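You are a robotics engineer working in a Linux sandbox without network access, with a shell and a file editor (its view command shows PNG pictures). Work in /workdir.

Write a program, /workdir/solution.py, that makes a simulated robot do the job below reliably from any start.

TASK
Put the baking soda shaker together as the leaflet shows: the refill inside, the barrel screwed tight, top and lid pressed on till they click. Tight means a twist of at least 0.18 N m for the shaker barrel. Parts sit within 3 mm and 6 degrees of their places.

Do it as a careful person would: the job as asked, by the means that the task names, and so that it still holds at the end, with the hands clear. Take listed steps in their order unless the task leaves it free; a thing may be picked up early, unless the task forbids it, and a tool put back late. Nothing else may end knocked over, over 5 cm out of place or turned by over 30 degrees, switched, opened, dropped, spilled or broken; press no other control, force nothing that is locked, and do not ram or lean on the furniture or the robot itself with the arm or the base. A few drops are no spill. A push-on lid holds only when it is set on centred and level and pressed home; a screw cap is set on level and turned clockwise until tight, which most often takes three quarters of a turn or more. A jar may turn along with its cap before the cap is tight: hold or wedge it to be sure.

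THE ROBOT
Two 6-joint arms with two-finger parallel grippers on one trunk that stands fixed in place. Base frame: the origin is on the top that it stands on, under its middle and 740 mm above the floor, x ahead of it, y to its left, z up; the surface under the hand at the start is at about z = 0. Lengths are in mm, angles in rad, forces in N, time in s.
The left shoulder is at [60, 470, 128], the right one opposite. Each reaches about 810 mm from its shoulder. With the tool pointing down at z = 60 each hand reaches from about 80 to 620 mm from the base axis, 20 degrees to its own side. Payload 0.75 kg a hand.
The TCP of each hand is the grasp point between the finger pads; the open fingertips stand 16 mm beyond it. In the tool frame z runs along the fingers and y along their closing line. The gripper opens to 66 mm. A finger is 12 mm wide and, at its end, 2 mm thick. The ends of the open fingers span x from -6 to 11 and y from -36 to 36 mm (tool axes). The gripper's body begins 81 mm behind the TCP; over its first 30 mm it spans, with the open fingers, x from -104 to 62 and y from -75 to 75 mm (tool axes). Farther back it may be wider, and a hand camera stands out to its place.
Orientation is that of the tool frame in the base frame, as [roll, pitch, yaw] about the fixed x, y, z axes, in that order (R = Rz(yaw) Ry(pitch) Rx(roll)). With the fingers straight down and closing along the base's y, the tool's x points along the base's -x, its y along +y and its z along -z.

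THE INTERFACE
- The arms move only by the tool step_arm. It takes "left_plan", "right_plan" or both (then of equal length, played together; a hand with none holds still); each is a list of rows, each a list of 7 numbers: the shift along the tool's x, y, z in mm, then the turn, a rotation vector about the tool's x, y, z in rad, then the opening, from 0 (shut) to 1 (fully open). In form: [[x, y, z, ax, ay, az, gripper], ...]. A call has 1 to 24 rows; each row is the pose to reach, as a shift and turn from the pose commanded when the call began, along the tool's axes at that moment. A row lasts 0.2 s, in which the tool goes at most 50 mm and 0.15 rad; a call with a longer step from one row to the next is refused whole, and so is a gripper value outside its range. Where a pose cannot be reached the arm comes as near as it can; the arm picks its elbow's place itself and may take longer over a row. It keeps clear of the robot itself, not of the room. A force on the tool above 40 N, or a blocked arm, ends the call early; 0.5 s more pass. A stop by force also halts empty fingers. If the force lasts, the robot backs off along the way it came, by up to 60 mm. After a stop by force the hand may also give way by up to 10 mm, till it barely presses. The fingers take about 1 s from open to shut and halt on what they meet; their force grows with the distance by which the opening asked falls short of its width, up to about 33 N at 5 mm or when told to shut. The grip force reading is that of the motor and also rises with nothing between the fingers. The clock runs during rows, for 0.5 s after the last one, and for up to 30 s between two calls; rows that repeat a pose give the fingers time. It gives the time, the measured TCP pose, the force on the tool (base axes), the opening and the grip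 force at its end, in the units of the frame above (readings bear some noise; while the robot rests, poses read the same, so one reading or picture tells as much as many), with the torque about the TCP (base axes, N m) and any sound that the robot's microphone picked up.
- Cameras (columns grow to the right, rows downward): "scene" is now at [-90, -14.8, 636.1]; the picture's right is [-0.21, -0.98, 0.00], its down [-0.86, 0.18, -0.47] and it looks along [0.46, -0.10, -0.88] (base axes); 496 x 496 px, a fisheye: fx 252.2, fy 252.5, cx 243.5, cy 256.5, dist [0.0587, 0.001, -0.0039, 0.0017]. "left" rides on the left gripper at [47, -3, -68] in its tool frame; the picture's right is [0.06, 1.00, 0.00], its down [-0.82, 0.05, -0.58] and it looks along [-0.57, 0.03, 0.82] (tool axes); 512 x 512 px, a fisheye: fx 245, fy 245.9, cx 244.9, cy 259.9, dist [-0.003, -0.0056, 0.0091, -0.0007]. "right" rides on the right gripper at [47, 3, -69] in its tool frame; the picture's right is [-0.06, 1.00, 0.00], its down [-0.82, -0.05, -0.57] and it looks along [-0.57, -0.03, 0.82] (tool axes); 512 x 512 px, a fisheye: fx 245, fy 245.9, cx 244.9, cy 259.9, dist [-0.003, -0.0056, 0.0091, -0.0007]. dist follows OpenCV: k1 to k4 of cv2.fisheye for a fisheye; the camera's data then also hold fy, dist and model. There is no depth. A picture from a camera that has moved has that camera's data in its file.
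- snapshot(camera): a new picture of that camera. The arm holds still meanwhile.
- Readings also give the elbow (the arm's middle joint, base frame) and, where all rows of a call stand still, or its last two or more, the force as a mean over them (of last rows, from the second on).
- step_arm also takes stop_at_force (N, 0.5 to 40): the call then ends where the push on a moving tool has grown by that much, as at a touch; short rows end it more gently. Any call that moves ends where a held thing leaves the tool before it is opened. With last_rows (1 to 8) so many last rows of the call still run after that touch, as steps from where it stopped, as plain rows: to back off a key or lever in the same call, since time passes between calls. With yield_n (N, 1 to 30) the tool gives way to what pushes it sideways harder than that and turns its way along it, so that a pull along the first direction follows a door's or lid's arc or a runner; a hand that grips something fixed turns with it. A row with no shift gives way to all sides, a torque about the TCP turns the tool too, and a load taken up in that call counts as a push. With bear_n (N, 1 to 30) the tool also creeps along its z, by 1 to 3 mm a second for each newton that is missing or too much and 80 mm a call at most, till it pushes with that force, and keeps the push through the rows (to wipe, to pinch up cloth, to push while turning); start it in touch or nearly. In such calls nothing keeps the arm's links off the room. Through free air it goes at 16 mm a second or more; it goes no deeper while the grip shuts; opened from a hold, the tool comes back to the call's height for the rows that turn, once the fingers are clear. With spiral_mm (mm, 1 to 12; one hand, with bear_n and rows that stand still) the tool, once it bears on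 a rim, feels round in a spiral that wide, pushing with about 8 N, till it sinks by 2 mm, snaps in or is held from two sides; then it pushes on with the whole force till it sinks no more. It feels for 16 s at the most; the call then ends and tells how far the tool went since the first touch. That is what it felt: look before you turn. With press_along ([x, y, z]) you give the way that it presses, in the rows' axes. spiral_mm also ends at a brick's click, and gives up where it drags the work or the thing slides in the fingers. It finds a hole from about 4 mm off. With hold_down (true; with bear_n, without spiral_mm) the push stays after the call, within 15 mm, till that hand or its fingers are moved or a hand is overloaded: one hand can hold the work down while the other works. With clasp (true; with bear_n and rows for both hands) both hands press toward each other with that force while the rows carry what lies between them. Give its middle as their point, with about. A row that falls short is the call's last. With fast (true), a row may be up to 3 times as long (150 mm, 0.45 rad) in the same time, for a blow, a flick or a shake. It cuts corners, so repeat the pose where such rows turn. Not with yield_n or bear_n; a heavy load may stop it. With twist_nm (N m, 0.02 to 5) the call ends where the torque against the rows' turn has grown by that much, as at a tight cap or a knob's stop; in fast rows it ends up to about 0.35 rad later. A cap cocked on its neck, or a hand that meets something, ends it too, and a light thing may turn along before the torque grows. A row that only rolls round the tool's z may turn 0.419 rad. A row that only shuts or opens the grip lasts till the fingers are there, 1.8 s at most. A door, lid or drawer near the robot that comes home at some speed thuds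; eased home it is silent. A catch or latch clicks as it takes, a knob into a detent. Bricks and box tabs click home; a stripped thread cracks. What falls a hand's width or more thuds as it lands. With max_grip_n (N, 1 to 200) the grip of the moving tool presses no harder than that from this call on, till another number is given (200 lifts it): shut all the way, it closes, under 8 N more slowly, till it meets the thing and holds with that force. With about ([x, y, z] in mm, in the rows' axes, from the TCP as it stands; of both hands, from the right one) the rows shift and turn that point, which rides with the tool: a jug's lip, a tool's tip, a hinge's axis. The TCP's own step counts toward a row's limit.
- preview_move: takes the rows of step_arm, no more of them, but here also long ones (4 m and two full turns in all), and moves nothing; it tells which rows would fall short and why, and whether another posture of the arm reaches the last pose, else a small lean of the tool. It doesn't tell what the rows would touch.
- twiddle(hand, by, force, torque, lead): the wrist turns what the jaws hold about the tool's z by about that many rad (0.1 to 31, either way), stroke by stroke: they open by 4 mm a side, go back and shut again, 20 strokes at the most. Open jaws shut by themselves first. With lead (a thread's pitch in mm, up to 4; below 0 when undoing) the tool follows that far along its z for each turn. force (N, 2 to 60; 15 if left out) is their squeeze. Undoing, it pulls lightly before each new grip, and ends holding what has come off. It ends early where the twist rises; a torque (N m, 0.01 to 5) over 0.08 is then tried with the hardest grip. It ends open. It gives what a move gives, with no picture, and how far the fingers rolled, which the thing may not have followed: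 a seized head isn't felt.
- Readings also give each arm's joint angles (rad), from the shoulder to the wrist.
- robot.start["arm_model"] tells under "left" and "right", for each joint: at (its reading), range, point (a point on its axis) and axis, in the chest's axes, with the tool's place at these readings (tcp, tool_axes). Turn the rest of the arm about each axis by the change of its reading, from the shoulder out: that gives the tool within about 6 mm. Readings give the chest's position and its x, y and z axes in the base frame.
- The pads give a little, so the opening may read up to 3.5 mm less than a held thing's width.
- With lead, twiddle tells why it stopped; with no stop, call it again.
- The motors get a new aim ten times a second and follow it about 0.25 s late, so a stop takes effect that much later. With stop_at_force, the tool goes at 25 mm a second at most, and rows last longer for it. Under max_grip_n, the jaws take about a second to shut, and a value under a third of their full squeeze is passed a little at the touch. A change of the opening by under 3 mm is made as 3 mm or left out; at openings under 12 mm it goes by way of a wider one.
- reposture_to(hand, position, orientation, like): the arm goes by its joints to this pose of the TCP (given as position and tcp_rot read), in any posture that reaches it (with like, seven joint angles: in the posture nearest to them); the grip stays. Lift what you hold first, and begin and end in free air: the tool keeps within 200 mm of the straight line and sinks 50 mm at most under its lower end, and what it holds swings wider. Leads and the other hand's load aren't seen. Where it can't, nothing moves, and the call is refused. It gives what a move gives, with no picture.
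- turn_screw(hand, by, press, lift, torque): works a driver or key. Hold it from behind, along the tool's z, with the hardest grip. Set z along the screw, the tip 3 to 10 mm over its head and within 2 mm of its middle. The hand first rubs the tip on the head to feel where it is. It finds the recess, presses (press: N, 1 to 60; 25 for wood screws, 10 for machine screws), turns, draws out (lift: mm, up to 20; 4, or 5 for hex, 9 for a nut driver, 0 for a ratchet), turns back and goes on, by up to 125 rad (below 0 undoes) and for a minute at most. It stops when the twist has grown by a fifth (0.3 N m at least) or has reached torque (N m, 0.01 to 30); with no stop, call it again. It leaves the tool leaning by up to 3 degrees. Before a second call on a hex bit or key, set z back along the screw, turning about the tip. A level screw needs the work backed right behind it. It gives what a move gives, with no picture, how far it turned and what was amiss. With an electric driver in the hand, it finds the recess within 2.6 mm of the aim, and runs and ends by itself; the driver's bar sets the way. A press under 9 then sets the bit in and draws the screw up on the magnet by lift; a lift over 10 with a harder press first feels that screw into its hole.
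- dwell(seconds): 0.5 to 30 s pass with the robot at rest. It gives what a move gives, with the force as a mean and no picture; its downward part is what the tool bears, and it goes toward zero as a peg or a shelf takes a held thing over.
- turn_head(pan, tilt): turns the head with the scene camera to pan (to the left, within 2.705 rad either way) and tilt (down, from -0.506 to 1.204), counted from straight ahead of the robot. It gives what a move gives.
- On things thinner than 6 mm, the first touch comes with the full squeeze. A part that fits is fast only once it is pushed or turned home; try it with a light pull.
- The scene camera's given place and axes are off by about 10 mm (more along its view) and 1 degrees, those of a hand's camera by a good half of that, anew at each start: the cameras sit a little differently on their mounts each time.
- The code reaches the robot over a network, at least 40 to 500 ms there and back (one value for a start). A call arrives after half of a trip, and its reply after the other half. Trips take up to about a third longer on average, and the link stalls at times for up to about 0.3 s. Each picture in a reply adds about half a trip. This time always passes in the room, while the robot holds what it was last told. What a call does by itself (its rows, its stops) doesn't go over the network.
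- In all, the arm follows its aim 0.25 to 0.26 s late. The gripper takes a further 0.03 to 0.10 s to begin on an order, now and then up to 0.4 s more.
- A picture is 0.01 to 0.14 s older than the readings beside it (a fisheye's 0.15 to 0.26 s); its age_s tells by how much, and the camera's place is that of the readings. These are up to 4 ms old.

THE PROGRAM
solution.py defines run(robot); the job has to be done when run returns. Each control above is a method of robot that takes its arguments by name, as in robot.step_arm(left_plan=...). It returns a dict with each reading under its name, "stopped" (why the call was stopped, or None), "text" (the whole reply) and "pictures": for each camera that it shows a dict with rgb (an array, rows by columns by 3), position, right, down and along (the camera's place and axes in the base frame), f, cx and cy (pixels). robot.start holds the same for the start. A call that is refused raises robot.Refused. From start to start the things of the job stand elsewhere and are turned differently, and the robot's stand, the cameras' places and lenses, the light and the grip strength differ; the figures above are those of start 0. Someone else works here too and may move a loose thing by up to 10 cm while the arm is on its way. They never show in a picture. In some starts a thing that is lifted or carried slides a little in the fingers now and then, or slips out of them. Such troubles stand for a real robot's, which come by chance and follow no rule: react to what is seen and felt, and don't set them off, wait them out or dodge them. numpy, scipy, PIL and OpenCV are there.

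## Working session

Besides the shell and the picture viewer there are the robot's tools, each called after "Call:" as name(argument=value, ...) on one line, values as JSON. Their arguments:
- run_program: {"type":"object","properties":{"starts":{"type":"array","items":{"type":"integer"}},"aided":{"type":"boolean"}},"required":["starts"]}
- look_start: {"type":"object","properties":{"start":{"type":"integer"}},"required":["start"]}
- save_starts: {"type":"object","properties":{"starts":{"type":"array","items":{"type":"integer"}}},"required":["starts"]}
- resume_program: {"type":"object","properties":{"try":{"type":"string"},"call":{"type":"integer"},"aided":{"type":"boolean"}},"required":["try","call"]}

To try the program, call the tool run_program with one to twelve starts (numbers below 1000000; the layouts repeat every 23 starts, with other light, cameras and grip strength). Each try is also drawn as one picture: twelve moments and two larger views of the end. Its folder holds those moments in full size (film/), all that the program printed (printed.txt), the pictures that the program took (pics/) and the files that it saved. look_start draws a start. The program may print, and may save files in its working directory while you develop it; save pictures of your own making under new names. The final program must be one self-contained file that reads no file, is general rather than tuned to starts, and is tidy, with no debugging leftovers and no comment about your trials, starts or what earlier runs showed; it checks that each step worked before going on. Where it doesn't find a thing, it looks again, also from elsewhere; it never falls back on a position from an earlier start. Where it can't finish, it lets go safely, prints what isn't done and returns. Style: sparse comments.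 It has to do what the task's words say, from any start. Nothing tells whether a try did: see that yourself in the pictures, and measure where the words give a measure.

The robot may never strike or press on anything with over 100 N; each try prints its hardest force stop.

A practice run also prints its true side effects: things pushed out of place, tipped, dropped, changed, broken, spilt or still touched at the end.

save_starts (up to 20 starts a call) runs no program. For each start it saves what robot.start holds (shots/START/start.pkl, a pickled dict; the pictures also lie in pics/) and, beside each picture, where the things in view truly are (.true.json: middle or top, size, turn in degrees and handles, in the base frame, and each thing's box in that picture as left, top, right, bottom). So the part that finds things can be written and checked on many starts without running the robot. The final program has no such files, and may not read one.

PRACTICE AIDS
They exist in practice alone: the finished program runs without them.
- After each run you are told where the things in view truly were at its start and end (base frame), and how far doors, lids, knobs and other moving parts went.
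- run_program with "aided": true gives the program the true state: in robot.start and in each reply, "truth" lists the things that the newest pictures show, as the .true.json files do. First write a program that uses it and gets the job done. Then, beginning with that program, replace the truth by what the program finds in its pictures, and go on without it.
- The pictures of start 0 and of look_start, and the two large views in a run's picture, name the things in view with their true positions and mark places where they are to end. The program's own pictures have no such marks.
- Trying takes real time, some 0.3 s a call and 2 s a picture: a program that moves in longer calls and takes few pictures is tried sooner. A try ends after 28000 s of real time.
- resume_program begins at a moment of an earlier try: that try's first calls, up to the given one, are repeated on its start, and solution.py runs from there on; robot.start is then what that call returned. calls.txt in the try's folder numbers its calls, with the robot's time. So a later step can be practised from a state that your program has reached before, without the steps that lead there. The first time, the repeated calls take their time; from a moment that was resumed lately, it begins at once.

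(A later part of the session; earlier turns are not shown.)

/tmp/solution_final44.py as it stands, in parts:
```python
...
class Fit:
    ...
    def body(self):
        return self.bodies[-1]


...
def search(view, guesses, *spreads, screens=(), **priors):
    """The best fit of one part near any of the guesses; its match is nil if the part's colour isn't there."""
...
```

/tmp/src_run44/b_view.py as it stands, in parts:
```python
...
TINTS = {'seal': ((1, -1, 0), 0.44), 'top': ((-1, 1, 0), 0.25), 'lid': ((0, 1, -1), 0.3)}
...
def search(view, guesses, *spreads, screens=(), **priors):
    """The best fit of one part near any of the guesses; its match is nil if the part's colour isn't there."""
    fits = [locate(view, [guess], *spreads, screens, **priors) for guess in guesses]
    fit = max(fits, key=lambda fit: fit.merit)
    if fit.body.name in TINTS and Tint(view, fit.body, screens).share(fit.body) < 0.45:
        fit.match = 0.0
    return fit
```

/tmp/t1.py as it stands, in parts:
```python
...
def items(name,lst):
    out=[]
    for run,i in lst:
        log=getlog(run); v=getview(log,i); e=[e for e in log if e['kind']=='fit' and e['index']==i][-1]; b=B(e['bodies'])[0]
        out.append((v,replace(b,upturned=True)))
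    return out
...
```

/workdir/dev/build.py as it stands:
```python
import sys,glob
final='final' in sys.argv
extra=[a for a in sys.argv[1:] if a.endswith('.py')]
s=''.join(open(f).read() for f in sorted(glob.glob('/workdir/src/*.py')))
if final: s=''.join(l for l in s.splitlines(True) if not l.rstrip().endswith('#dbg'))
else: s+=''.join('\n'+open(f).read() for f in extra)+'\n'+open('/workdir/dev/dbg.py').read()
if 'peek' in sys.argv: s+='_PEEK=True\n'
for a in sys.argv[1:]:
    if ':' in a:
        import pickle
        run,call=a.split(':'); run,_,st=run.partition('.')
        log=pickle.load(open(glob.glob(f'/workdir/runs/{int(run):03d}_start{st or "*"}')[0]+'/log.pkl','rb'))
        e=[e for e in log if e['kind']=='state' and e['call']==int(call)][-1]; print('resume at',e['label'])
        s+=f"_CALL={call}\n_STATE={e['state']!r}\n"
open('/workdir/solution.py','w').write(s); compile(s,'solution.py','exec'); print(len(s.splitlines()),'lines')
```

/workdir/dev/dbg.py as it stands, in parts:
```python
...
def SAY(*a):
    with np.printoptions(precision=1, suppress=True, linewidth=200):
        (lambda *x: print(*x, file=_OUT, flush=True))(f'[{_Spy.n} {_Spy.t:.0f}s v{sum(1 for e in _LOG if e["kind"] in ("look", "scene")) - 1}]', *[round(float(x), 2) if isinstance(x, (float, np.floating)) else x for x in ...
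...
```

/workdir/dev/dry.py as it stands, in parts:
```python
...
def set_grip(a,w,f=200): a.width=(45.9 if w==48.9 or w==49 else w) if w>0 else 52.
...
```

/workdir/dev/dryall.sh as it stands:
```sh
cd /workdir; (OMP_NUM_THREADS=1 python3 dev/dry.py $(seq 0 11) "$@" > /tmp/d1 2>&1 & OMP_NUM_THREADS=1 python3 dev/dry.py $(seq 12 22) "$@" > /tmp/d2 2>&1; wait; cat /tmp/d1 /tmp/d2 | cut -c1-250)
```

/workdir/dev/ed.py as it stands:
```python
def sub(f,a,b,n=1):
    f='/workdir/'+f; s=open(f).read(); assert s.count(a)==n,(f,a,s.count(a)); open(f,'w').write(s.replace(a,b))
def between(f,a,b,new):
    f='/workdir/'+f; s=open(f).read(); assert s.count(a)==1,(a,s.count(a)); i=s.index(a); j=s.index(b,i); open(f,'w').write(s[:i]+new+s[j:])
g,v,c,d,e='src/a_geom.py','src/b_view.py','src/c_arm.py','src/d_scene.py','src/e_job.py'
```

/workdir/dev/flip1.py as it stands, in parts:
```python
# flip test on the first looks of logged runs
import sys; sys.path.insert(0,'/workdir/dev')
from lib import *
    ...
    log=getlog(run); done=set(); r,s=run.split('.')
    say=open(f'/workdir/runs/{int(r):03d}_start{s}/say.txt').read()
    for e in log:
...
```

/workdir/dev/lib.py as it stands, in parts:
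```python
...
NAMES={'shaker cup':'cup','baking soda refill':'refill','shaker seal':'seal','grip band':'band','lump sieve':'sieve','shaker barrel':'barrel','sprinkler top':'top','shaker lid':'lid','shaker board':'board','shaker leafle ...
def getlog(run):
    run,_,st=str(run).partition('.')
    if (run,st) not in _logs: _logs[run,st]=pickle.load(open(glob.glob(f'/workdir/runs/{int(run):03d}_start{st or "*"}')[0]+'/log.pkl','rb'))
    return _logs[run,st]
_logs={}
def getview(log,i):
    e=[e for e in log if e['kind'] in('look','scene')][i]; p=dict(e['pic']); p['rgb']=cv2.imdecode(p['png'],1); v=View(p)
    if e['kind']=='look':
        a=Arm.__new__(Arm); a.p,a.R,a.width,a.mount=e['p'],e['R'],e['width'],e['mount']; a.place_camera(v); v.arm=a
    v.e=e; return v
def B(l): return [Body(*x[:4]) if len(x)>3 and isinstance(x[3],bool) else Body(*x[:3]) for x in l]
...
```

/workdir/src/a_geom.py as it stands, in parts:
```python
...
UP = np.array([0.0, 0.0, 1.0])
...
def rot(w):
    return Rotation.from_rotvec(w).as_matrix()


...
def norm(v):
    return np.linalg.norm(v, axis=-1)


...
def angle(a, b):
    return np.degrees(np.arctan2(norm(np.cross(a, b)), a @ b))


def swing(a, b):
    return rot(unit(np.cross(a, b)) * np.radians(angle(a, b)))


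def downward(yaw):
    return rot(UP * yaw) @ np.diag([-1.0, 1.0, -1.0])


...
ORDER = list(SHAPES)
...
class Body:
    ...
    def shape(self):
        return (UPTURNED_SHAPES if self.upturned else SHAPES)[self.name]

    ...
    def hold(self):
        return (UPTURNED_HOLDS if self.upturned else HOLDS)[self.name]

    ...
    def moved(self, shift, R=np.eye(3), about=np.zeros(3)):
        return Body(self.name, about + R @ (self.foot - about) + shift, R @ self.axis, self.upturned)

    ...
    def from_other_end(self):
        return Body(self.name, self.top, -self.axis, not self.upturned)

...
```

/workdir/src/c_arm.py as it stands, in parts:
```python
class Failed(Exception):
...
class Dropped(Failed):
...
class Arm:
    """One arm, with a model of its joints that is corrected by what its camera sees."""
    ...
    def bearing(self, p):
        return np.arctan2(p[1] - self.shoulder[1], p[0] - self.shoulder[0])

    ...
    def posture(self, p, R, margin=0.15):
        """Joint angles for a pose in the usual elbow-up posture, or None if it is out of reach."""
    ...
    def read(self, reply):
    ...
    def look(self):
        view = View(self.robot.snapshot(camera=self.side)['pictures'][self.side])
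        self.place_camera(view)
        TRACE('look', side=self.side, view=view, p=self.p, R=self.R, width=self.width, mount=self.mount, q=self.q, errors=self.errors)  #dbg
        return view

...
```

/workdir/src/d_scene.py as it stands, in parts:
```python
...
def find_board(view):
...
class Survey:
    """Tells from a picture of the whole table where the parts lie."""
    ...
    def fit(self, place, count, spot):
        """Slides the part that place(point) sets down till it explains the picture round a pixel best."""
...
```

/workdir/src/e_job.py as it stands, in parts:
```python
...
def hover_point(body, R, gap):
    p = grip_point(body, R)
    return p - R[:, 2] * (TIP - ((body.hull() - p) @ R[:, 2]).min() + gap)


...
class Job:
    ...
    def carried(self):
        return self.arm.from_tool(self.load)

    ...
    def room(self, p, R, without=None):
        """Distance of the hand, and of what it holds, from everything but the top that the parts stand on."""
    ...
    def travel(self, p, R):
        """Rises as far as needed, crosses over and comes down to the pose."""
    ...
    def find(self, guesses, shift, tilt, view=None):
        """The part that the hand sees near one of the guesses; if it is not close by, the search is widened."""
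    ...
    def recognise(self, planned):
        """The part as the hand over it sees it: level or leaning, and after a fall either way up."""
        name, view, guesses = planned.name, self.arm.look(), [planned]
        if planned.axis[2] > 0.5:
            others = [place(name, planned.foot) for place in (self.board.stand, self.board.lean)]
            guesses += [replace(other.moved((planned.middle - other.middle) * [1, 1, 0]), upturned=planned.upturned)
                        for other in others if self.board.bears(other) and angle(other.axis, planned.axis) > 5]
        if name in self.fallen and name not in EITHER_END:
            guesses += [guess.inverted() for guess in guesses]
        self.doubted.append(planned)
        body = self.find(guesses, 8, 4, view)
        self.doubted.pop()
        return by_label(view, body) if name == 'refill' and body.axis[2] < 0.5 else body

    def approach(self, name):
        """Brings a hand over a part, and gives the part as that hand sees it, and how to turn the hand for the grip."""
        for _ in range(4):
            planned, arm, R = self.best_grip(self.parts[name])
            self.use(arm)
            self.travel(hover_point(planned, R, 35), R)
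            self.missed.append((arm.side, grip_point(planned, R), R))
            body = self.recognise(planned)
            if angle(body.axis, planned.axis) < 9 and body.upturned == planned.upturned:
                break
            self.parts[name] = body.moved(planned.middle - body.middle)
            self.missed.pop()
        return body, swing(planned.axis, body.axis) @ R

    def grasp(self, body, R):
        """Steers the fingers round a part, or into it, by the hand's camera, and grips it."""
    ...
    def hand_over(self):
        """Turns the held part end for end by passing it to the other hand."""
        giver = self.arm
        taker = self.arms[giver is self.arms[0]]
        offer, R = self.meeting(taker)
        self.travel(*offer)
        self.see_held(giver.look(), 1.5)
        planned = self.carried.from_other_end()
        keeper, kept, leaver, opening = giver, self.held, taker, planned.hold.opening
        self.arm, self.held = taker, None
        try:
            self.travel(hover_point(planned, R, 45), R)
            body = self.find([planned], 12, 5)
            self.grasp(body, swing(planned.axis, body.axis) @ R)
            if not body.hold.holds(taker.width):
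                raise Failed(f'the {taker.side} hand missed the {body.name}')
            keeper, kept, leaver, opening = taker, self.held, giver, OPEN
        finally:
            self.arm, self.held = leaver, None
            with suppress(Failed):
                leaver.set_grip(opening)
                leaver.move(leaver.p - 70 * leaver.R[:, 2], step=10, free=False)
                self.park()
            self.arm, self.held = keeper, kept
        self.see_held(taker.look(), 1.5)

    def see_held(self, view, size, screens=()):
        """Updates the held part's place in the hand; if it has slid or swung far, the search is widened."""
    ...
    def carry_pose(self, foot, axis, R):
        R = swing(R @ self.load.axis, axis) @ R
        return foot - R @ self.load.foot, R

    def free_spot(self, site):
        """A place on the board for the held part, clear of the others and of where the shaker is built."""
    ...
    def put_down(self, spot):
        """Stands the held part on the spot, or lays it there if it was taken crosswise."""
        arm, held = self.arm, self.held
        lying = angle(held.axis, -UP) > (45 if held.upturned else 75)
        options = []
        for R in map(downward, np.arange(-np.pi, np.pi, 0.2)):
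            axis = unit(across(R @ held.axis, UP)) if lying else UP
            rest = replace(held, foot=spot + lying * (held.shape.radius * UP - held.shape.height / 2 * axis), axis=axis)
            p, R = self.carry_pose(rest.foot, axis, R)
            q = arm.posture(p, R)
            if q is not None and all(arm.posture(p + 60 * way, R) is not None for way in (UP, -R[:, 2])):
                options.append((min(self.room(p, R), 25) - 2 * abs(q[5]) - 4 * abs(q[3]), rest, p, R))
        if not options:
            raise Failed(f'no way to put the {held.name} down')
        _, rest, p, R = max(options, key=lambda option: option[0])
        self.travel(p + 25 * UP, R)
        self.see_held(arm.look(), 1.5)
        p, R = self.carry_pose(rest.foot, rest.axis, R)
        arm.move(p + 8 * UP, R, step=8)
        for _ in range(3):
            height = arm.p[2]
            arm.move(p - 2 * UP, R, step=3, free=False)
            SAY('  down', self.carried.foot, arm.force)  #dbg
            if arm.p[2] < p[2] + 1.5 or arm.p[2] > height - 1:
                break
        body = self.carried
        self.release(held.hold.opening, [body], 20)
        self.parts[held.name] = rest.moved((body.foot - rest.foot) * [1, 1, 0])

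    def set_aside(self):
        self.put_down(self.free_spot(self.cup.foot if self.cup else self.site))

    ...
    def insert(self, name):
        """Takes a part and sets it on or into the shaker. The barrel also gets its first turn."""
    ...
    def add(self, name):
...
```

```bash
cd /workdir && python3 - <<'E'
import sys; sys.path.insert(0,'/workdir/dev')
from ed import *
sub(v,"    fit = max(fits, key=lambda fit: fit.merit)\n    if fit.body.name in TINTS","    fit = max(fits, key=lambda fit: max(fit.merit, 1) * fit.match ** 2)\n    if fit.body.name in TINTS")
sub(e,"        if planned.axis[2] > 0.5:\n            others","        if planned.axis[2] > 0.5 or name in self.fallen:\n            others")
sub(e,"self.parts[name] = body.moved(planned.middle - body.middle)","self.parts[name] = body.moved((planned.middle - body.middle) * [1, 1, 0])")
sub(e,"body = self.find([planned], 12, 5)","body = self.find([planned.moved(shift * planned.axis) for shift in (0, -14, 14)], 10, 6)")
E
cat > /tmp/t5.py <<'E'
import sys; sys.path.insert(0,'/workdir/dev')
from lib import *
import lib,re
for run in sys.argv[1:]:
    log=getlog(run); r,s=run.split('.'); say=open(f'/workdir/runs/{int(r):03d}_start{s}/say.txt').read()
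    views=[e for e in log if e['kind'] in('look','scene')]; board=None
    for i,e in enumerate(views):
        if e['kind']!='scene': continue
        v=getview(log,i); board=find_board(v) or board
        f=Survey(v,board,set(ORDER)).find(ORDER,1,[]); T={NAMES[k]:t for k,t in e['truth'].items()}
        bad=[f"{n}:{'-' if n not in f else str(np.round(f[n].middle))+'t%.0f'%angle(f[n].axis,UP)} T{T[n]['centre']}t{T[n]['tilt']}" for n in ORDER if n in T and (n not in f or norm(f[n].middle-T[n]['centre'])>10 or abs(angle(f[n].axis,UP)-T[n]['tilt'])>30)]
        print(run,i,bad,flush=True)
    lib._logs.clear()
E
(OMP_NUM_THREADS=1 python3 /tmp/t5.py 51.92 51.93 51.94 > /tmp/f1 2>&1 & OMP_NUM_THREADS=1 python3 /tmp/t5.py 51.95 51.96 51.97 > /tmp/f2 2>&1; wait); cat /tmp/f1 /tmp/f2 | sed 's/  */ /g' | cut -c1-400
cat > /tmp/t6.py <<'E'
import sys; sys.path.insert(0,'/workdir/dev')
from lib import *
for run,i in (('51.95',58),('51.96',36),('51.94',24),('51.93',79),('51.97',25),('51.94',46)):
    log=getlog(run); v=getview(log,i); e=[e for e in log if e['kind']=='fit' and e['index']==i][0]; p=B(e['expected'])[0]
    f=search(v,[p.moved(s*p.axis) for s in (0,-14,14)],10,6); print(run,i,f.match,f.merit,f.body.top-p.top,angle(f.body.axis,p.axis))
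E
python3 /tmp/t6.py
```

```text
51.92 0 []
51.92 14 ['lid:[409. 162. 15.]t0 T[409.0, 163.0, 15.0]t180']
51.92 24 ['lid:[414. 166. 15.]t0 T[411.0, 164.0, 16.0]t178']
51.92 26 ['top:[ 238. -325. 24.]t0 T[225.0, -271.0, 25.0]t0', 'lid:[413. 167. 15.]t0 T[411.0, 164.0, 16.0]t178']
51.92 40 ['cup:[333. -99. 38.]t180 T[171.0, 228.0, 38.0]t0', 'top:[ 238. -325. 24.]t0 T[225.0, -271.0, 25.0]t0', 'lid:[413. 166. 15.]t0 T[411.0, 164.0, 16.0]t178']
51.92 47 ['cup:[333. -99. 38.]t180 T[171.0, 228.0, 38.0]t0', 'top:[ 238. -325. 24.]t0 T[225.0, -271.0, 25.0]t0', 'lid:[413. 166. 15.]t0 T[411.0, 164.0, 16.0]t178']
51.93 0 []
51.93 17 ['top:[444. 205. 24.]t0 T[438.0, 204.0, 25.0]t180']
51.93 32 []
51.93 45 ['sieve:[434. 205. 16.]t0 T[439.0, 208.0, 17.0]t180']
51.93 52 ['sieve:[434. 202. 16.]t0 T[440.0, 204.0, 17.0]t180']
51.93 67 ['sieve:[434. 202. 16.]t0 T[440.0, 204.0, 17.0]t180']
51.93 86 ['sieve:[438. 202. 16.]t0 T[440.0, 204.0, 17.0]t180']
51.94 0 []
51.94 13 ['lid:[424. 175. 15.]t0 T[423.0, 174.0, 15.0]t180']
51.94 25 ['lid:- T[298.0, 471.0, 219.0]t175']
51.94 39 ['lid:[318. 375. 15.]t0 T[315.0, 375.0, 15.0]t180']
51.94 52 ['lid:[318. 375. 15.]t0 T[315.0, 375.0, 15.0]t180']
51.94 67 ['top:[433. 200. 39.]t90 T[439.0, 203.0, 25.0]t180', 'lid:[318. 375. 15.]t0 T[315.0, 375.0, 15.0]t180']
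51.94 70 ['top:[433. 200. 39.]t90 T[439.0, 203.0, 25.0]t180', 'lid:[318. 375. 15.]t0 T[315.0, 375.0, 15.0]t180']
51.95 0 []
51.95 14 ['lid:[414. 159. 15.]t0 T[410.0, 158.0, 15.0]t180']
51.95 21 ['lid:[414. 159. 15.]t0 T[411.0, 158.0, 15.0]t180']
51.95 35 ['lid:[414. 159. 15.]t0 T[411.0, 158.0, 15.0]t180']
51.95 50 ['lid:[414. 159. 15.]t0 T[411.0, 158.0, 15.0]t180']
51.95 60 ['barrel:- T[300.0, 472.0, 205.0]t1', 'lid:[414. 159. 15.]t0 T[411.0, 158.0, 15.0]t180']
51.96 0 []
51.96 14 []
51.96 29 []
51.96 41 ['sieve:- T[302.0, -474.0, 212.0]t3']
51.96 56 []
51.96 70 []
51.97 0 []
51.97 2 []
51.97 16 []
51.97 31 []
51.97 47 []
51.97 62 []
51.95 58 0.48171110539340417 88.48161817159803 [  9.1 -11.9  12. ] 5.540439936260105
51.96 36 0.5795591995153568 83.30787566324139 [-3.1  5.  -8. ] 9.266839847791335
51.94 24 0.2961220407956414 12.349341070932919 [0.5 3.  2. ] 5.21285472663537
51.93 79 0.5145231772502195 71.68074817590626 [-11.4  11.   -1.1] 3.0177488763430813
51.97 25 0.5301035299150356 76.32284549319132 [ -4.  -20.3  -0.9] 7.6455725132042405
51.94 46 0.7129450628666226 156.6458757905107 [-0.1  6.8 -3.5] 2.962299573643676
```

```bash
cd /workdir && python3 - <<'E'
import sys; sys.path.insert(0,'/workdir/dev')
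from ed import *
sub(e,"lying = angle(held.axis, -UP) > (45 if held.upturned else 75)","lying = held.shape.height > 25 and angle(held.axis, -UP) > (45 if held.upturned else 75)")
sub(e,"""        self.travel(p + 25 * UP, R)
        self.see_held(arm.look(), 1.5)
        p, R = self.carry_pose(rest.foot, rest.axis, R)
""","""        spare = max(3 - self.room(p, R), 0) * UP
        self.travel(p + spare + 25 * UP, R)
        self.see_held(arm.look(), 1.5)
        p, R = self.carry_pose(rest.foot + spare, rest.axis, R)
""")
sub(e,"""            self.travel(hover_point(planned, R, 45), R)
            body = self.find([planned.moved(shift * planned.axis) for shift in (0, -14, 14)], 10, 6)
            self.grasp(body, swing(planned.axis, body.axis) @ R)
""","""            for gap in (45, 25):
                self.travel(hover_point(body, R, gap), R)
                axis, body = body.axis, self.find([body.moved(shift * body.axis) for shift in (0, -14, 14)], 10, 6)
                R = swing(axis, body.axis) @ R
            self.grasp(body, R)
""")
sub(e,"""        planned = self.carried.from_other_end()
        keeper, kept, leaver, opening = giver, self.held, taker, planned.hold.opening
""","""        body = self.carried.from_other_end()
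        keeper, kept, leaver, opening = giver, self.held, taker, body.hold.opening
""")
E
cat > dev/chaos.py <<'E'
# full job; each part is dropped once in mid-carry with some probability
_pick, _follow = Job.pick, Arm.follow
_C = dict(rng=None, done=set(), job=None, armed=False)
def _new_pick(job, name):
    if _C['rng'] is None:
        s = job.robot.start; _C['rng'] = np.random.default_rng(int(abs(s['left_position'][0] * 10 + s['right_position'][2] * 1000)) + SEED)
    _pick(job, name)
    rng = _C['rng']
    if name in _C['done']: return
    _C['done'].add(name)
    if name == 'seal' or rng.random() > PROB or angle(job.held.axis, -UP) > 12: return
    arm = job.arm
    spot = job.free_spot(job.cup.foot if job.cup else job.site)
    mode = rng.random()
    if mode < FLIP and name not in ('band', 'refill'):
        SAY('CHAOS flip', name); job.hand_over(); job.set_aside(); job.fallen.add(name); del job.parts[name]
        raise Failed('chaos')
    tilt = rng.uniform(0.5, 1.0)
    for _ in range(30):
        axis = rot(UP * rng.uniform(0, 7)) @ rot([0, tilt, 0]) @ UP
        p, R = job.carry_pose(spot + rng.uniform(50, 80) * UP, axis, downward(arm.bearing(spot)))
        if arm.posture(p, R) is not None and job.room(p, R) > 10: break
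    else: return
    SAY('CHAOS drop', name, np.degrees(tilt), p)
    job.travel(p, R); arm.set_grip(job.held.hold.opening)
    raise Dropped('chaos')
Job.pick = _new_pick
SEED, PROB, FLIP = 0, 0.5, 0.35
E
bash dev/dryall.sh | grep -vc " ok "; python3 dev/build.py dev/chaos.py
```

```text
0
1876 lines
```

Call:
run_program(starts=[104,105,106,107,108,109,110,111,112,113,114,115], aided=true)

```text
start 104: the program ran to its end; ended at 974 s after 561 calls; force stops 0; side effects: none; picture: runs/052_start104/film.png
truly, at the start (base frame, mm): shaker cup middle [314.0, 41.0, 38.0], turned 176.0 degrees; baking soda refill middle [96.0, 162.0, 21.0], turned 86.0 degrees; shaker seal middle [326.0, 458.0, 13.0], turned 78.0 degrees; grip band middle [154.0, -15.0, 21.0], turned -137.0 degrees; lump sieve middle [306.0, -46.0, 17.0], turned 32.0 degrees; shaker barrel middle [207.0, 360.0, 38.0], turned 176.0 degrees; sprinkler top middle [283.0, -257.0, 25.0], turned -124.0 degrees; shaker lid middle [169.0, -108.0, 15.0], turned -140.0 degrees; shaker board middle [370.0, 80.0, 5.0], turned -90.0 degrees; shaker leaflet middle [677.0, 80.0, 133.0], turned -90.0 degrees
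truly, at the end (base frame, mm): shaker cup middle [290.0, 2.0, 38.0], turned 154.0 degrees; shaker seal middle [291.0, 2.0, 53.0], turned 105.0 degrees; grip band middle [290.0, 3.0, 84.0], turned -100.0 degrees; lump sieve middle [291.0, 2.0, 115.0], turned 112.0 degrees; shaker barrel middle [290.0, 2.0, 86.0], turned -131.0 degrees; sprinkler top middle [290.0, 2.0, 119.0], turned 152.0 degrees; shaker lid middle [290.0, 2.0, 133.0], turned -46.0 degrees
real 1040 cpu 113

start 105: the program ran to its end; ended at 723 s after 552 calls; force stops 0; side effects: none; picture: runs/052_start105/film.png
truly, at the start (base frame, mm): shaker cup middle [137.0, 156.0, 34.0], turned 2.0 degrees; baking soda refill middle [215.0, 370.0, 50.0], turned -179.0 degrees; shaker seal middle [251.0, 240.0, 13.0], turned 112.0 degrees; grip band middle [112.0, 55.0, 14.0], turned 138.0 degrees; lump sieve middle [156.0, -179.0, 14.0], turned 80.0 degrees; shaker barrel middle [150.0, 260.0, 35.0], turned 169.0 degrees; sprinkler top middle [211.0, -293.0, 25.0], turned 142.0 degrees; shaker lid middle [299.0, -3.0, 15.0], turned -142.0 degrees; shaker board middle [370.0, 30.0, 5.0], turned -90.0 degrees; shaker leaflet middle [677.0, 30.0, 133.0], turned -90.0 degrees
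truly, at the end (base frame, mm): shaker cup middle [247.0, -4.0, 38.0], turned 45.0 degrees; baking soda refill middle [247.0, -4.0, 55.0], turned 18.0 degrees; shaker seal middle [247.0, -3.0, 53.0], turned -171.0 degrees; grip band middle [248.0, -4.0, 84.0], turned 6.0 degrees; lump sieve middle [248.0, -3.0, 115.0], turned 40.0 degrees; shaker barrel middle [247.0, -4.0, 86.0], turned 9.0 degrees; sprinkler top middle [247.0, -4.0, 119.0], turned 57.0 degrees; shaker lid middle [247.0, -4.0, 133.0], turned 147.0 degrees
real 838 cpu 108

start 106: the program ran to its end; ended at 725 s after 541 calls; force stops 0; side effects: none; picture: runs/052_start106/film.png
truly, at the start (base frame, mm): shaker cup middle [140.0, -233.0, 34.0], turned 19.0 degrees; baking soda refill middle [303.0, 105.0, 50.0], turned 51.0 degrees; shaker seal middle [306.0, 300.0, 13.0], turned 27.0 degrees; grip band middle [275.0, -363.0, 23.0], turned -64.0 degrees; lump sieve middle [190.0, 50.0, 17.0], turned 137.0 degrees; shaker barrel middle [150.0, 143.0, 35.0], turned -4.0 degrees; sprinkler top middle [249.0, -243.0, 25.0], turned -105.0 degrees; shaker lid middle [252.0, -104.0, 15.0], turned -154.0 degrees; shaker board middle [370.0, 30.0, 5.0], turned -90.0 degrees
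truly, at the end (base frame, mm): shaker cup middle [208.0, 10.0, 38.0], turned 70.0 degrees; grip band middle [207.0, 10.0, 84.0], turned 171.0 degrees; shaker barrel middle [208.0, 10.0, 86.0], turned 8.0 degrees; sprinkler top middle [208.0, 10.0, 119.0], turned 173.0 degrees; shaker lid middle [208.0, 10.0, 133.0], turned 165.0 degrees
real 873 cpu 106

start 107: the program ran to its end; ended at 1146 s after 642 calls; force stops 0; side effects: none; picture: runs/052_start107/film.png
truly, at the start (base frame, mm): shaker cup middle [224.0, -26.0, 38.0], turned -8.0 degrees; baking soda refill middle [164.0, 124.0, 50.0], turned 166.0 degrees; shaker seal middle [233.0, 221.0, 13.0], turned 3.0 degrees; grip band middle [129.0, -95.0, 19.0], turned -116.0 degrees; lump sieve middle [289.0, 81.0, 17.0], turned -63.0 degrees; shaker barrel middle [117.0, 48.0, 29.0], turned -89.0 degrees; sprinkler top middle [303.0, -375.0, 25.0], turned 165.0 degrees; shaker lid middle [185.0, -312.0, 15.0], turned -66.0 degrees; shaker board middle [356.0, 8.0, 5.0], turned -91.0 degrees; shaker leaflet middle [677.0, 30.0, 133.0], turned -90.0 degrees
truly, at the end (base frame, mm): shaker cup middle [230.0, -1.0, 38.0], turned -23.0 degrees; shaker seal middle [230.0, -1.0, 53.0], turned 74.0 degrees; grip band middle [230.0, -2.0, 84.0], turned -148.0 degrees; lump sieve middle [230.0, -1.0, 115.0], turned 0.0 degrees; shaker barrel middle [230.0, -1.0, 86.0], turned 41.0 degrees; sprinkler top middle [230.0, -1.0, 119.0], turned 111.0 degrees; shaker lid middle [230.0, -1.0, 133.0], turned -180.0 degrees
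real 1195 cpu 133

start 108: the program ran to its end; ended at 969 s after 568 calls; force stops 0; side effects: none; picture: runs/052_start108/film.png
truly, at the start (base frame, mm): shaker cup middle [220.0, -106.0, 38.0], turned 123.0 degrees; baking soda refill middle [318.0, -165.0, 50.0], turned 141.0 degrees; shaker seal middle [239.0, 242.0, 13.0], turned -96.0 degrees; grip band middle [230.0, -200.0, 23.0], turned -90.0 degrees; lump sieve middle [20.0, -143.0, 8.0], turned 169.0 degrees; shaker barrel middle [152.0, 153.0, 36.0], turned -51.0 degrees; sprinkler top middle [263.0, -291.0, 25.0], turned 75.0 degrees; shaker lid middle [177.0, 45.0, 15.0], turned 154.0 degrees; shaker board middle [370.0, -70.0, 5.0], turned -90.0 degrees
truly, at the end (base frame, mm): shaker cup middle [216.0, 0.0, 38.0], turned 101.0 degrees; shaker seal middle [217.0, 0.0, 53.0], turned -31.0 degrees; grip band middle [216.0, -1.0, 84.0], turned 165.0 degrees; shaker barrel middle [216.0, 0.0, 86.0], turned -38.0 degrees; sprinkler top middle [216.0, 0.0, 119.0], turned 4.0 degrees; shaker lid middle [216.0, 0.0, 133.0], turned -173.0 degrees
real 1018 cpu 107

start 109: the program ran to its end; ended at 677 s after 508 calls; force stops 0; side effects: none; picture: runs/052_start109/film.png
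truly, at the start (base frame, mm): shaker cup middle [297.0, 128.0, 38.0], turned -170.0 degrees; baking soda refill middle [201.0, 96.0, 50.0], turned 71.0 degrees; shaker seal middle [207.0, 324.0, 13.0], turned 52.0 degrees; grip band middle [218.0, -153.0, 23.0], turned -114.0 degrees; lump sieve middle [40.0, -102.0, 8.0], turned -148.0 degrees; shaker barrel middle [311.0, 405.0, 38.0], turned 20.0 degrees; sprinkler top middle [293.0, -356.0, 25.0], turned 36.0 degrees; shaker lid middle [139.0, -66.0, 12.0], turned -157.0 degrees; shaker board middle [358.0, 10.0, 5.0], turned -90.0 degrees; shaker leaflet middle [677.0, 30.0, 133.0], turned -90.0 degrees
truly, at the end (base frame, mm): shaker cup middle [261.0, 0.0, 38.0], turned 172.0 degrees; baking soda refill middle [261.0, 0.0, 55.0], turned 157.0 degrees; shaker seal middle [260.0, 1.0, 53.0], turned 126.0 degrees; grip band middle [261.0, 0.0, 84.0], turned 140.0 degrees; lump sieve middle [261.0, 0.0, 115.0], turned 85.0 degrees; shaker barrel middle [261.0, 0.0, 86.0], turned -45.0 degrees; sprinkler top middle [261.0, 0.0, 119.0], turned 24.0 degrees; shaker lid middle [261.0, 0.0, 133.0], turned -125.0 degrees
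real 804 cpu 96

start 110: the program ran to its end; ended at 749 s after 567 calls; force stops 0; side effects: none; picture: runs/052_start110/film.png
truly, at the start (base frame, mm): shaker cup middle [222.0, 163.0, 38.0], turned 91.0 degrees; baking soda refill middle [168.0, 19.0, 50.0], turned 116.0 degrees; shaker seal middle [313.0, 143.0, 13.0], turned 119.0 degrees; grip band middle [284.0, -58.0, 23.0], turned 113.0 degrees; lump sieve middle [302.0, -148.0, 17.0], turned 133.0 degrees; shaker barrel middle [146.0, 246.0, 36.0], turned -86.0 degrees; sprinkler top middle [304.0, -329.0, 25.0], turned -77.0 degrees; shaker lid middle [53.0, -125.0, 6.0], turned 11.0 degrees; shaker board middle [360.0, 38.0, 5.0], turned -91.0 degrees; shaker leaflet middle [677.0, 30.0, 133.0], turned -90.0 degrees
truly, at the end (base frame, mm): shaker cup middle [198.0, 3.0, 38.0], turned 78.0 degrees; grip band middle [198.0, 3.0, 84.0], turned 29.0 degrees; lump sieve middle [197.0, 3.0, 115.0], turned -127.0 degrees; shaker barrel middle [198.0, 3.0, 86.0], turned -54.0 degrees; sprinkler top middle [198.0, 3.0, 119.0], turned -132.0 degrees; shaker lid middle [198.0, 3.0, 133.0], turned -41.0 degrees
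real 912 cpu 119

start 111: the program ran to its end; ended at 907 s after 557 calls; force stops 0; side effects: none; picture: runs/052_start111/film.png
truly, at the start (base frame, mm): shaker cup middle [254.0, 125.0, 38.0], turned 15.0 degrees; baking soda refill middle [256.0, 251.0, 50.0], turned 135.0 degrees; shaker seal middle [306.0, 396.0, 13.0], turned -92.0 degrees; grip band middle [280.0, 0.0, 23.0], turned -22.0 degrees; lump sieve middle [197.0, -228.0, 17.0], turned 31.0 degrees; shaker barrel middle [218.0, 374.0, 38.0], turned -32.0 degrees; sprinkler top middle [298.0, -173.0, 25.0], turned 11.0 degrees; shaker lid middle [109.0, 76.0, 6.0], turned -167.0 degrees; shaker board middle [357.0, 84.0, 5.0], turned -92.0 degrees; shaker leaflet middle [677.0, 80.0, 133.0], turned -90.0 degrees
truly, at the end (base frame, mm): shaker cup middle [220.0, -9.0, 38.0], turned -3.0 degrees; shaker seal middle [220.0, -8.0, 53.0], turned 63.0 degrees; grip band middle [221.0, -8.0, 84.0], turned 81.0 degrees; shaker barrel middle [220.0, -9.0, 86.0], turned 7.0 degrees; sprinkler top middle [220.0, -9.0, 119.0], turned -75.0 degrees; shaker lid middle [220.0, -9.0, 133.0], turned -161.0 degrees
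real 997 cpu 109

start 112: the program ran to its end; ended at 863 s after 645 calls; force stops 0; side effects: none; picture: runs/052_start112/film.png
truly, at the start (base frame, mm): shaker cup middle [172.0, 140.0, 38.0], turned 76.0 degrees; baking soda refill middle [89.0, 265.0, 21.0], turned 85.0 degrees; shaker seal middle [311.0, 191.0, 13.0], turned 84.0 degrees; grip band middle [250.0, 27.0, 23.0], turned -111.0 degrees; lump sieve middle [309.0, -159.0, 17.0], turned -78.0 degrees; shaker barrel middle [254.0, 344.0, 38.0], turned -141.0 degrees; sprinkler top middle [285.0, -310.0, 25.0], turned 76.0 degrees; shaker lid middle [158.0, 55.0, 13.0], turned 174.0 degrees; shaker board middle [370.0, 30.0, 5.0], turned -90.0 degrees; shaker leaflet middle [677.0, 30.0, 133.0], turned -90.0 degrees
truly, at the end (base frame, mm): shaker cup middle [293.0, 2.0, 38.0], turned -47.0 degrees; shaker seal middle [293.0, 3.0, 53.0], turned 107.0 degrees; grip band middle [293.0, 3.0, 84.0], turned -10.0 degrees; shaker barrel middle [293.0, 2.0, 86.0], turned -104.0 degrees; sprinkler top middle [293.0, 2.0, 119.0], turned 1.0 degrees; shaker lid middle [293.0, 2.0, 133.0], turned -148.0 degrees
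real 1020 cpu 133

start 113: the program ran to its end; ended at 632 s after 424 calls; force stops 0; side effects: none; picture: runs/052_start113/film.png
truly, at the start (base frame, mm): shaker cup middle [153.0, 47.0, 36.0], turned 31.0 degrees; baking soda refill middle [289.0, 354.0, 50.0], turned -165.0 degrees; shaker seal middle [103.0, 169.0, 4.0], turned 29.0 degrees; grip band middle [212.0, -82.0, 23.0], turned -179.0 degrees; lump sieve middle [309.0, 151.0, 17.0], turned -129.0 degrees; shaker barrel middle [257.0, 263.0, 38.0], turned 25.0 degrees; sprinkler top middle [178.0, -212.0, 25.0], turned -10.0 degrees; shaker lid middle [319.0, -199.0, 15.0], turned 97.0 degrees; shaker board middle [370.0, 30.0, 5.0], turned -90.0 degrees; shaker leaflet middle [677.0, 30.0, 133.0], turned -90.0 degrees
truly, at the end (base frame, mm): shaker cup middle [313.0, 367.0, 38.0], turned -142.0 degrees; baking soda refill middle [313.0, 367.0, 55.0], turned -75.0 degrees; shaker seal middle [313.0, 366.0, 56.0], turned -175.0 degrees; grip band middle [260.0, -303.0, 23.0], turned 150.0 degrees; lump sieve middle [309.0, 151.0, 17.0], turned -129.0 degrees; shaker barrel middle [96.0, 8.0, 28.0], turned -128.0 degrees; sprinkler top middle [178.0, -212.0, 25.0], turned -10.0 degrees; shaker lid middle [319.0, -199.0, 15.0], turned 97.0 degrees
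Stopped: the barrel is not where it was. Not done: barrel, band, sieve, top, lid.
real 712 cpu 119

start 114: the program ran to its end; ended at 619 s after 464 calls; force stops 0; side effects: none; picture: runs/052_start114/film.png
truly, at the start (base frame, mm): shaker cup middle [310.0, -209.0, 38.0], turned -104.0 degrees; baking soda refill middle [15.0, 157.0, 41.0], turned 10.0 degrees; shaker seal middle [269.0, 186.0, 13.0], turned 155.0 degrees; grip band middle [199.0, -343.0, 23.0], turned 96.0 degrees; lump sieve middle [310.0, -110.0, 17.0], turned -161.0 degrees; shaker barrel middle [296.0, 25.0, 38.0], turned -14.0 degrees; sprinkler top middle [145.0, -186.0, 21.0], turned 24.0 degrees; shaker lid middle [147.0, 2.0, 11.0], turned -160.0 degrees; shaker board middle [370.0, -20.0, 5.0], turned -90.0 degrees
truly, at the end (base frame, mm): shaker cup middle [211.0, -2.0, 38.0], turned -107.0 degrees; shaker seal middle [212.0, -2.0, 53.0], turned -141.0 degrees; grip band middle [211.0, -2.0, 84.0], turned 23.0 degrees; shaker barrel middle [211.0, -2.0, 86.0], turned 17.0 degrees; sprinkler top middle [211.0, -2.0, 119.0], turned -10.0 degrees; shaker lid middle [211.0, -2.0, 133.0], turned -116.0 degrees
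real 763 cpu 90

start 115: the program ran to its end; ended at 835 s after 587 calls; force stops 0; side effects: none; picture: runs/052_start115/film.png
truly, at the start (base frame, mm): shaker cup middle [171.0, 228.0, 38.0], turned 101.0 degrees; baking soda refill middle [218.0, -161.0, 50.0], turned 105.0 degrees; shaker seal middle [297.0, 363.0, 13.0], turned 167.0 degrees; grip band middle [147.0, -49.0, 20.0], turned 49.0 degrees; lump sieve middle [314.0, 83.0, 17.0], turned 38.0 degrees; shaker barrel middle [130.0, 107.0, 29.0], turned -39.0 degrees; sprinkler top middle [225.0, -271.0, 25.0], turned 156.0 degrees; shaker lid middle [142.0, -140.0, 11.0], turned -18.0 degrees
truly, at the end (base frame, mm): shaker cup middle [208.0, 10.0, 38.0], turned 22.0 degrees; baking soda refill middle [209.0, 9.0, 55.0], turned -44.0 degrees; shaker seal middle [208.0, 10.0, 53.0], turned -146.0 degrees; grip band middle [207.0, 9.0, 84.0], turned -27.0 degrees; lump sieve middle [208.0, 10.0, 115.0], turned 126.0 degrees; shaker barrel middle [208.0, 10.0, 86.0], turned -23.0 degrees; sprinkler top middle [208.0, 10.0, 119.0], turned 127.0 degrees; shaker lid middle [208.0, 10.0, 133.0], turned 135.0 degrees
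real 941 cpu 119
```

```bash
cd /workdir; cp -r src /tmp/src_run52; for d in runs/052_start*; do echo "== $d"; grep "CHAOS\|FAILED\|  < \|meeting\|Traceback" $d/say.txt | grep -v "\['heard: snap'\]\|torque grew" | cut -c1-150; done
```

```text
== runs/052_start104
[27 38s v7] CHAOS flip sieve
[27 38s v7] meeting 88.06 121
[57 99s v15] FAILED cup Failed('chaos')
[77 130s v21] CHAOS drop cup 32.72 [274.2 189.8 121.7]
[80 136s v21] FAILED cup Dropped('chaos')
[406 698s v114] meeting 88.31 132
[502 867s v140] CHAOS drop lid 36.61 [ 212.8 -149.9   87. ]
[505 876s v140] FAILED lid Dropped('chaos')
[515 892s v142] FAILED lid Failed('the lid is not where it was')
== runs/052_start105
[22 22s v5] CHAOS drop lid 33.8 [ 341.9 -108.5   91.5]
[25 27s v5] FAILED cup Dropped('chaos')
[37 46s v7] FAILED cup Failed('the cup is not where it was')
[60 75s v14] CHAOS drop cup 49.97 [304.   99.6 110.6]
[63 80s v14] FAILED cup Dropped('chaos')
[155 195s v46] CHAOS drop refill 35.58 [327.1 343.8 123.4]
[158 199s v46] FAILED refill Dropped('chaos')
[288 367s v81] CHAOS drop barrel 32.26 [195.4 270.6 116.4]
[291 374s v81] FAILED barrel Dropped('chaos')
[399 528s v105] CHAOS drop band 44.2 [ 263.  -195.5  103.5]
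[403 537s v105] FAILED band Dropped('chaos')
== runs/052_start106
[24 29s v5] CHAOS drop sieve 47.51 [248.3 222.2  79.4]
[29 39s v5] FAILED cup Dropped('chaos')
[54 67s v12] CHAOS drop cup 54.42 [ 331.3 -138.1  122.3]
[59 84s v12] FAILED cup Dropped('chaos')
[431 574s v113] CHAOS flip lid
[431 574s v113] meeting 88.35 121
[461 622s v121] FAILED lid Failed('chaos')
[487 648s v129] meeting 88.34 121
== runs/052_start107
[20 31s v5] CHAOS drop sieve 55.42 [349.3 126.1  75.8]
[23 37s v5] FAILED cup Dropped('chaos')
[46 74s v11] CHAOS drop cup 42.57 [ 270.2 -146.6  125.7]
[49 80s v11] FAILED cup Dropped('chaos')
[143 247s v43] CHAOS drop refill 37.87 [303.1 243.4 130.9]
[146 253s v43] FAILED refill Dropped('chaos')
[170 296s v50] meeting 95.44 77
[286 501s v81] CHAOS flip barrel
[286 501s v81] meeting 89.44 121
[321 575s v89] FAILED barrel Failed('chaos')
[345 612s v96] meeting 89.33 121
[582 1040s v153] CHAOS drop lid 55.51 [ 185.2 -253.7   79.6]
[585 1048s v153] FAILED lid Dropped('chaos')
== runs/052_start108
[22 31s v5] CHAOS drop lid 50.44 [321.7 133.3  83.5]
[25 37s v5] FAILED cup Dropped('chaos')
[48 71s v11] CHAOS flip cup
[48 71s v11] meeting 90.57 121
[78 128s v19] FAILED cup Failed('chaos')
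[87 144s v21] FAILED cup Failed('the cup is not where it was')
[110 178s v28] meeting 90.64 121
[391 663s v105] CHAOS drop band 32.18 [ 251.5 -166.3  105.5]
[394 668s v105] FAILED band Dropped('chaos')
[443 750s v119]   < step_arm ['stopped in row 4 (right hand): the held thing left the tool; the commanded pose is now the measured one']
[443 750s v119] FAILED sieve Dropped('it slipped out of the fingers')
== runs/052_start109
[90 118s v29] CHAOS drop refill 49.29 [272.  156.3 125.8]
[93 123s v29] FAILED refill Dropped('chaos')
[286 386s v79] CHAOS drop band 45.19 [ 212.3 -180.8   99.1]
[289 392s v79] FAILED band Dropped('chaos')
[393 519s v109] CHAOS drop top 29.27 [ 303.8 -333.3   87.3]
[396 524s v109] FAILED top Dropped('chaos')
[453 596s v124] CHAOS drop lid 48.98 [ 229.  -152.8   98.1]
[457 608s v124] FAILED lid Dropped('chaos')
== runs/052_start110
[11 14s v1] FAILED cup Failed('the band is not where it was')
[54 61s v13] CHAOS drop cup 32.05 [403.7 172.6 133.3]
[57 66s v13] FAILED cup Dropped('chaos')
[231 282s v67] CHAOS flip barrel
[231 282s v67] meeting 90.51 121
[245 312s v70] FAILED barrel Failed('the barrel is not where it was')
[386 508s v103] CHAOS flip sieve
[386 508s v103] meeting 88.08 121
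[421 561s v112] FAILED sieve Failed('chaos')
[448 589s v120] meeting 88.07 121
== runs/052_start111
[51 71s v13] CHAOS drop cup 48.19 [317.7 161.7 120.7]
[54 77s v13] FAILED cup Dropped('chaos')
[402 645s v111] CHAOS flip top
[402 645s v111] meeting 88.69 132
[442 714s v122] FAILED top Failed('chaos')
[463 743s v128] meeting 88.63 132
== runs/052_start112
[45 46s v13] CHAOS flip cup
[45 46s v13] meeting 90.55 121
[79 92s v22] FAILED cup Failed('chaos')
[101 116s v29] meeting 90.62 121
[296 381s v88] FAILED barrel Failed('the barrel is not where it was')
[316 403s v94] CHAOS flip barrel
[316 403s v94] meeting 90.4 132
[347 452s v102] FAILED barrel Failed('chaos')
[374 480s v111] meeting 90.42 132
[589 785s v165] CHAOS drop lid 50.69 [245.3 142.9  82.1]
[594 797s v165] FAILED lid Dropped('chaos')
== runs/052_start113
[37 55s v7] FAILED cup Failed('the cup is not where it was')
[127 185s v38] CHAOS drop refill 40.73 [305.2 420.5 132.4]
[130 190s v38] FAILED refill Dropped('chaos')
[293 406s v78] CHAOS drop barrel 56.66 [305.1 259.6 102. ]
[296 411s v78] FAILED barrel Dropped('chaos')
[307 426s v80] FAILED barrel Failed('the barrel is not where it was')
[327 461s v85] FAILED barrel Failed('the barrel or the cup is nowhere to be seen')
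[367 529s v96] FAILED barrel Failed('the shaker is not where it was')
[385 565s v99] FAILED barrel Failed('the barrel is not where it was')
[405 594s v106] FAILED barrel Failed('the barrel is not where it was')
[419 622s v110] FAILED barrel Failed('the barrel is not where it was')
[419 622s v110] Traceback (most recent call last):
== runs/052_start114
[21 23s v5] CHAOS drop lid 47.24 [378.8 141.8  89.2]
[26 35s v5] FAILED cup Dropped('chaos')
[315 422s v86] CHAOS drop sieve 50.2 [ 302.6 -109.9  103.8]
[318 431s v86] FAILED sieve Dropped('chaos')
[338 454s v91]   < step_arm ['stopped in row 4 (right hand): the held thing left the tool; the commanded pose is now the measured one']
[338 454s v91] FAILED sieve Dropped('it slipped out of the fingers')
== runs/052_start115
[21 23s v5] CHAOS drop band 56.88 [ 338.8 -127.    85.1]
[26 34s v5] FAILED cup Dropped('chaos')
[49 62s v11] CHAOS drop cup 54.83 [181.9 227.8 102.5]
[52 68s v11] FAILED cup Dropped('chaos')
[147 201s v43] CHAOS drop refill 55.23 [ 298.6 -258.2  132.7]
[150 207s v43] FAILED refill Dropped('chaos')
[174 243s v50] meeting 100.65 55
[488 696s v128] CHAOS drop top 43.19 [ 214.1 -276.2   79.9]
[491 702s v128] FAILED top Dropped('chaos')
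```

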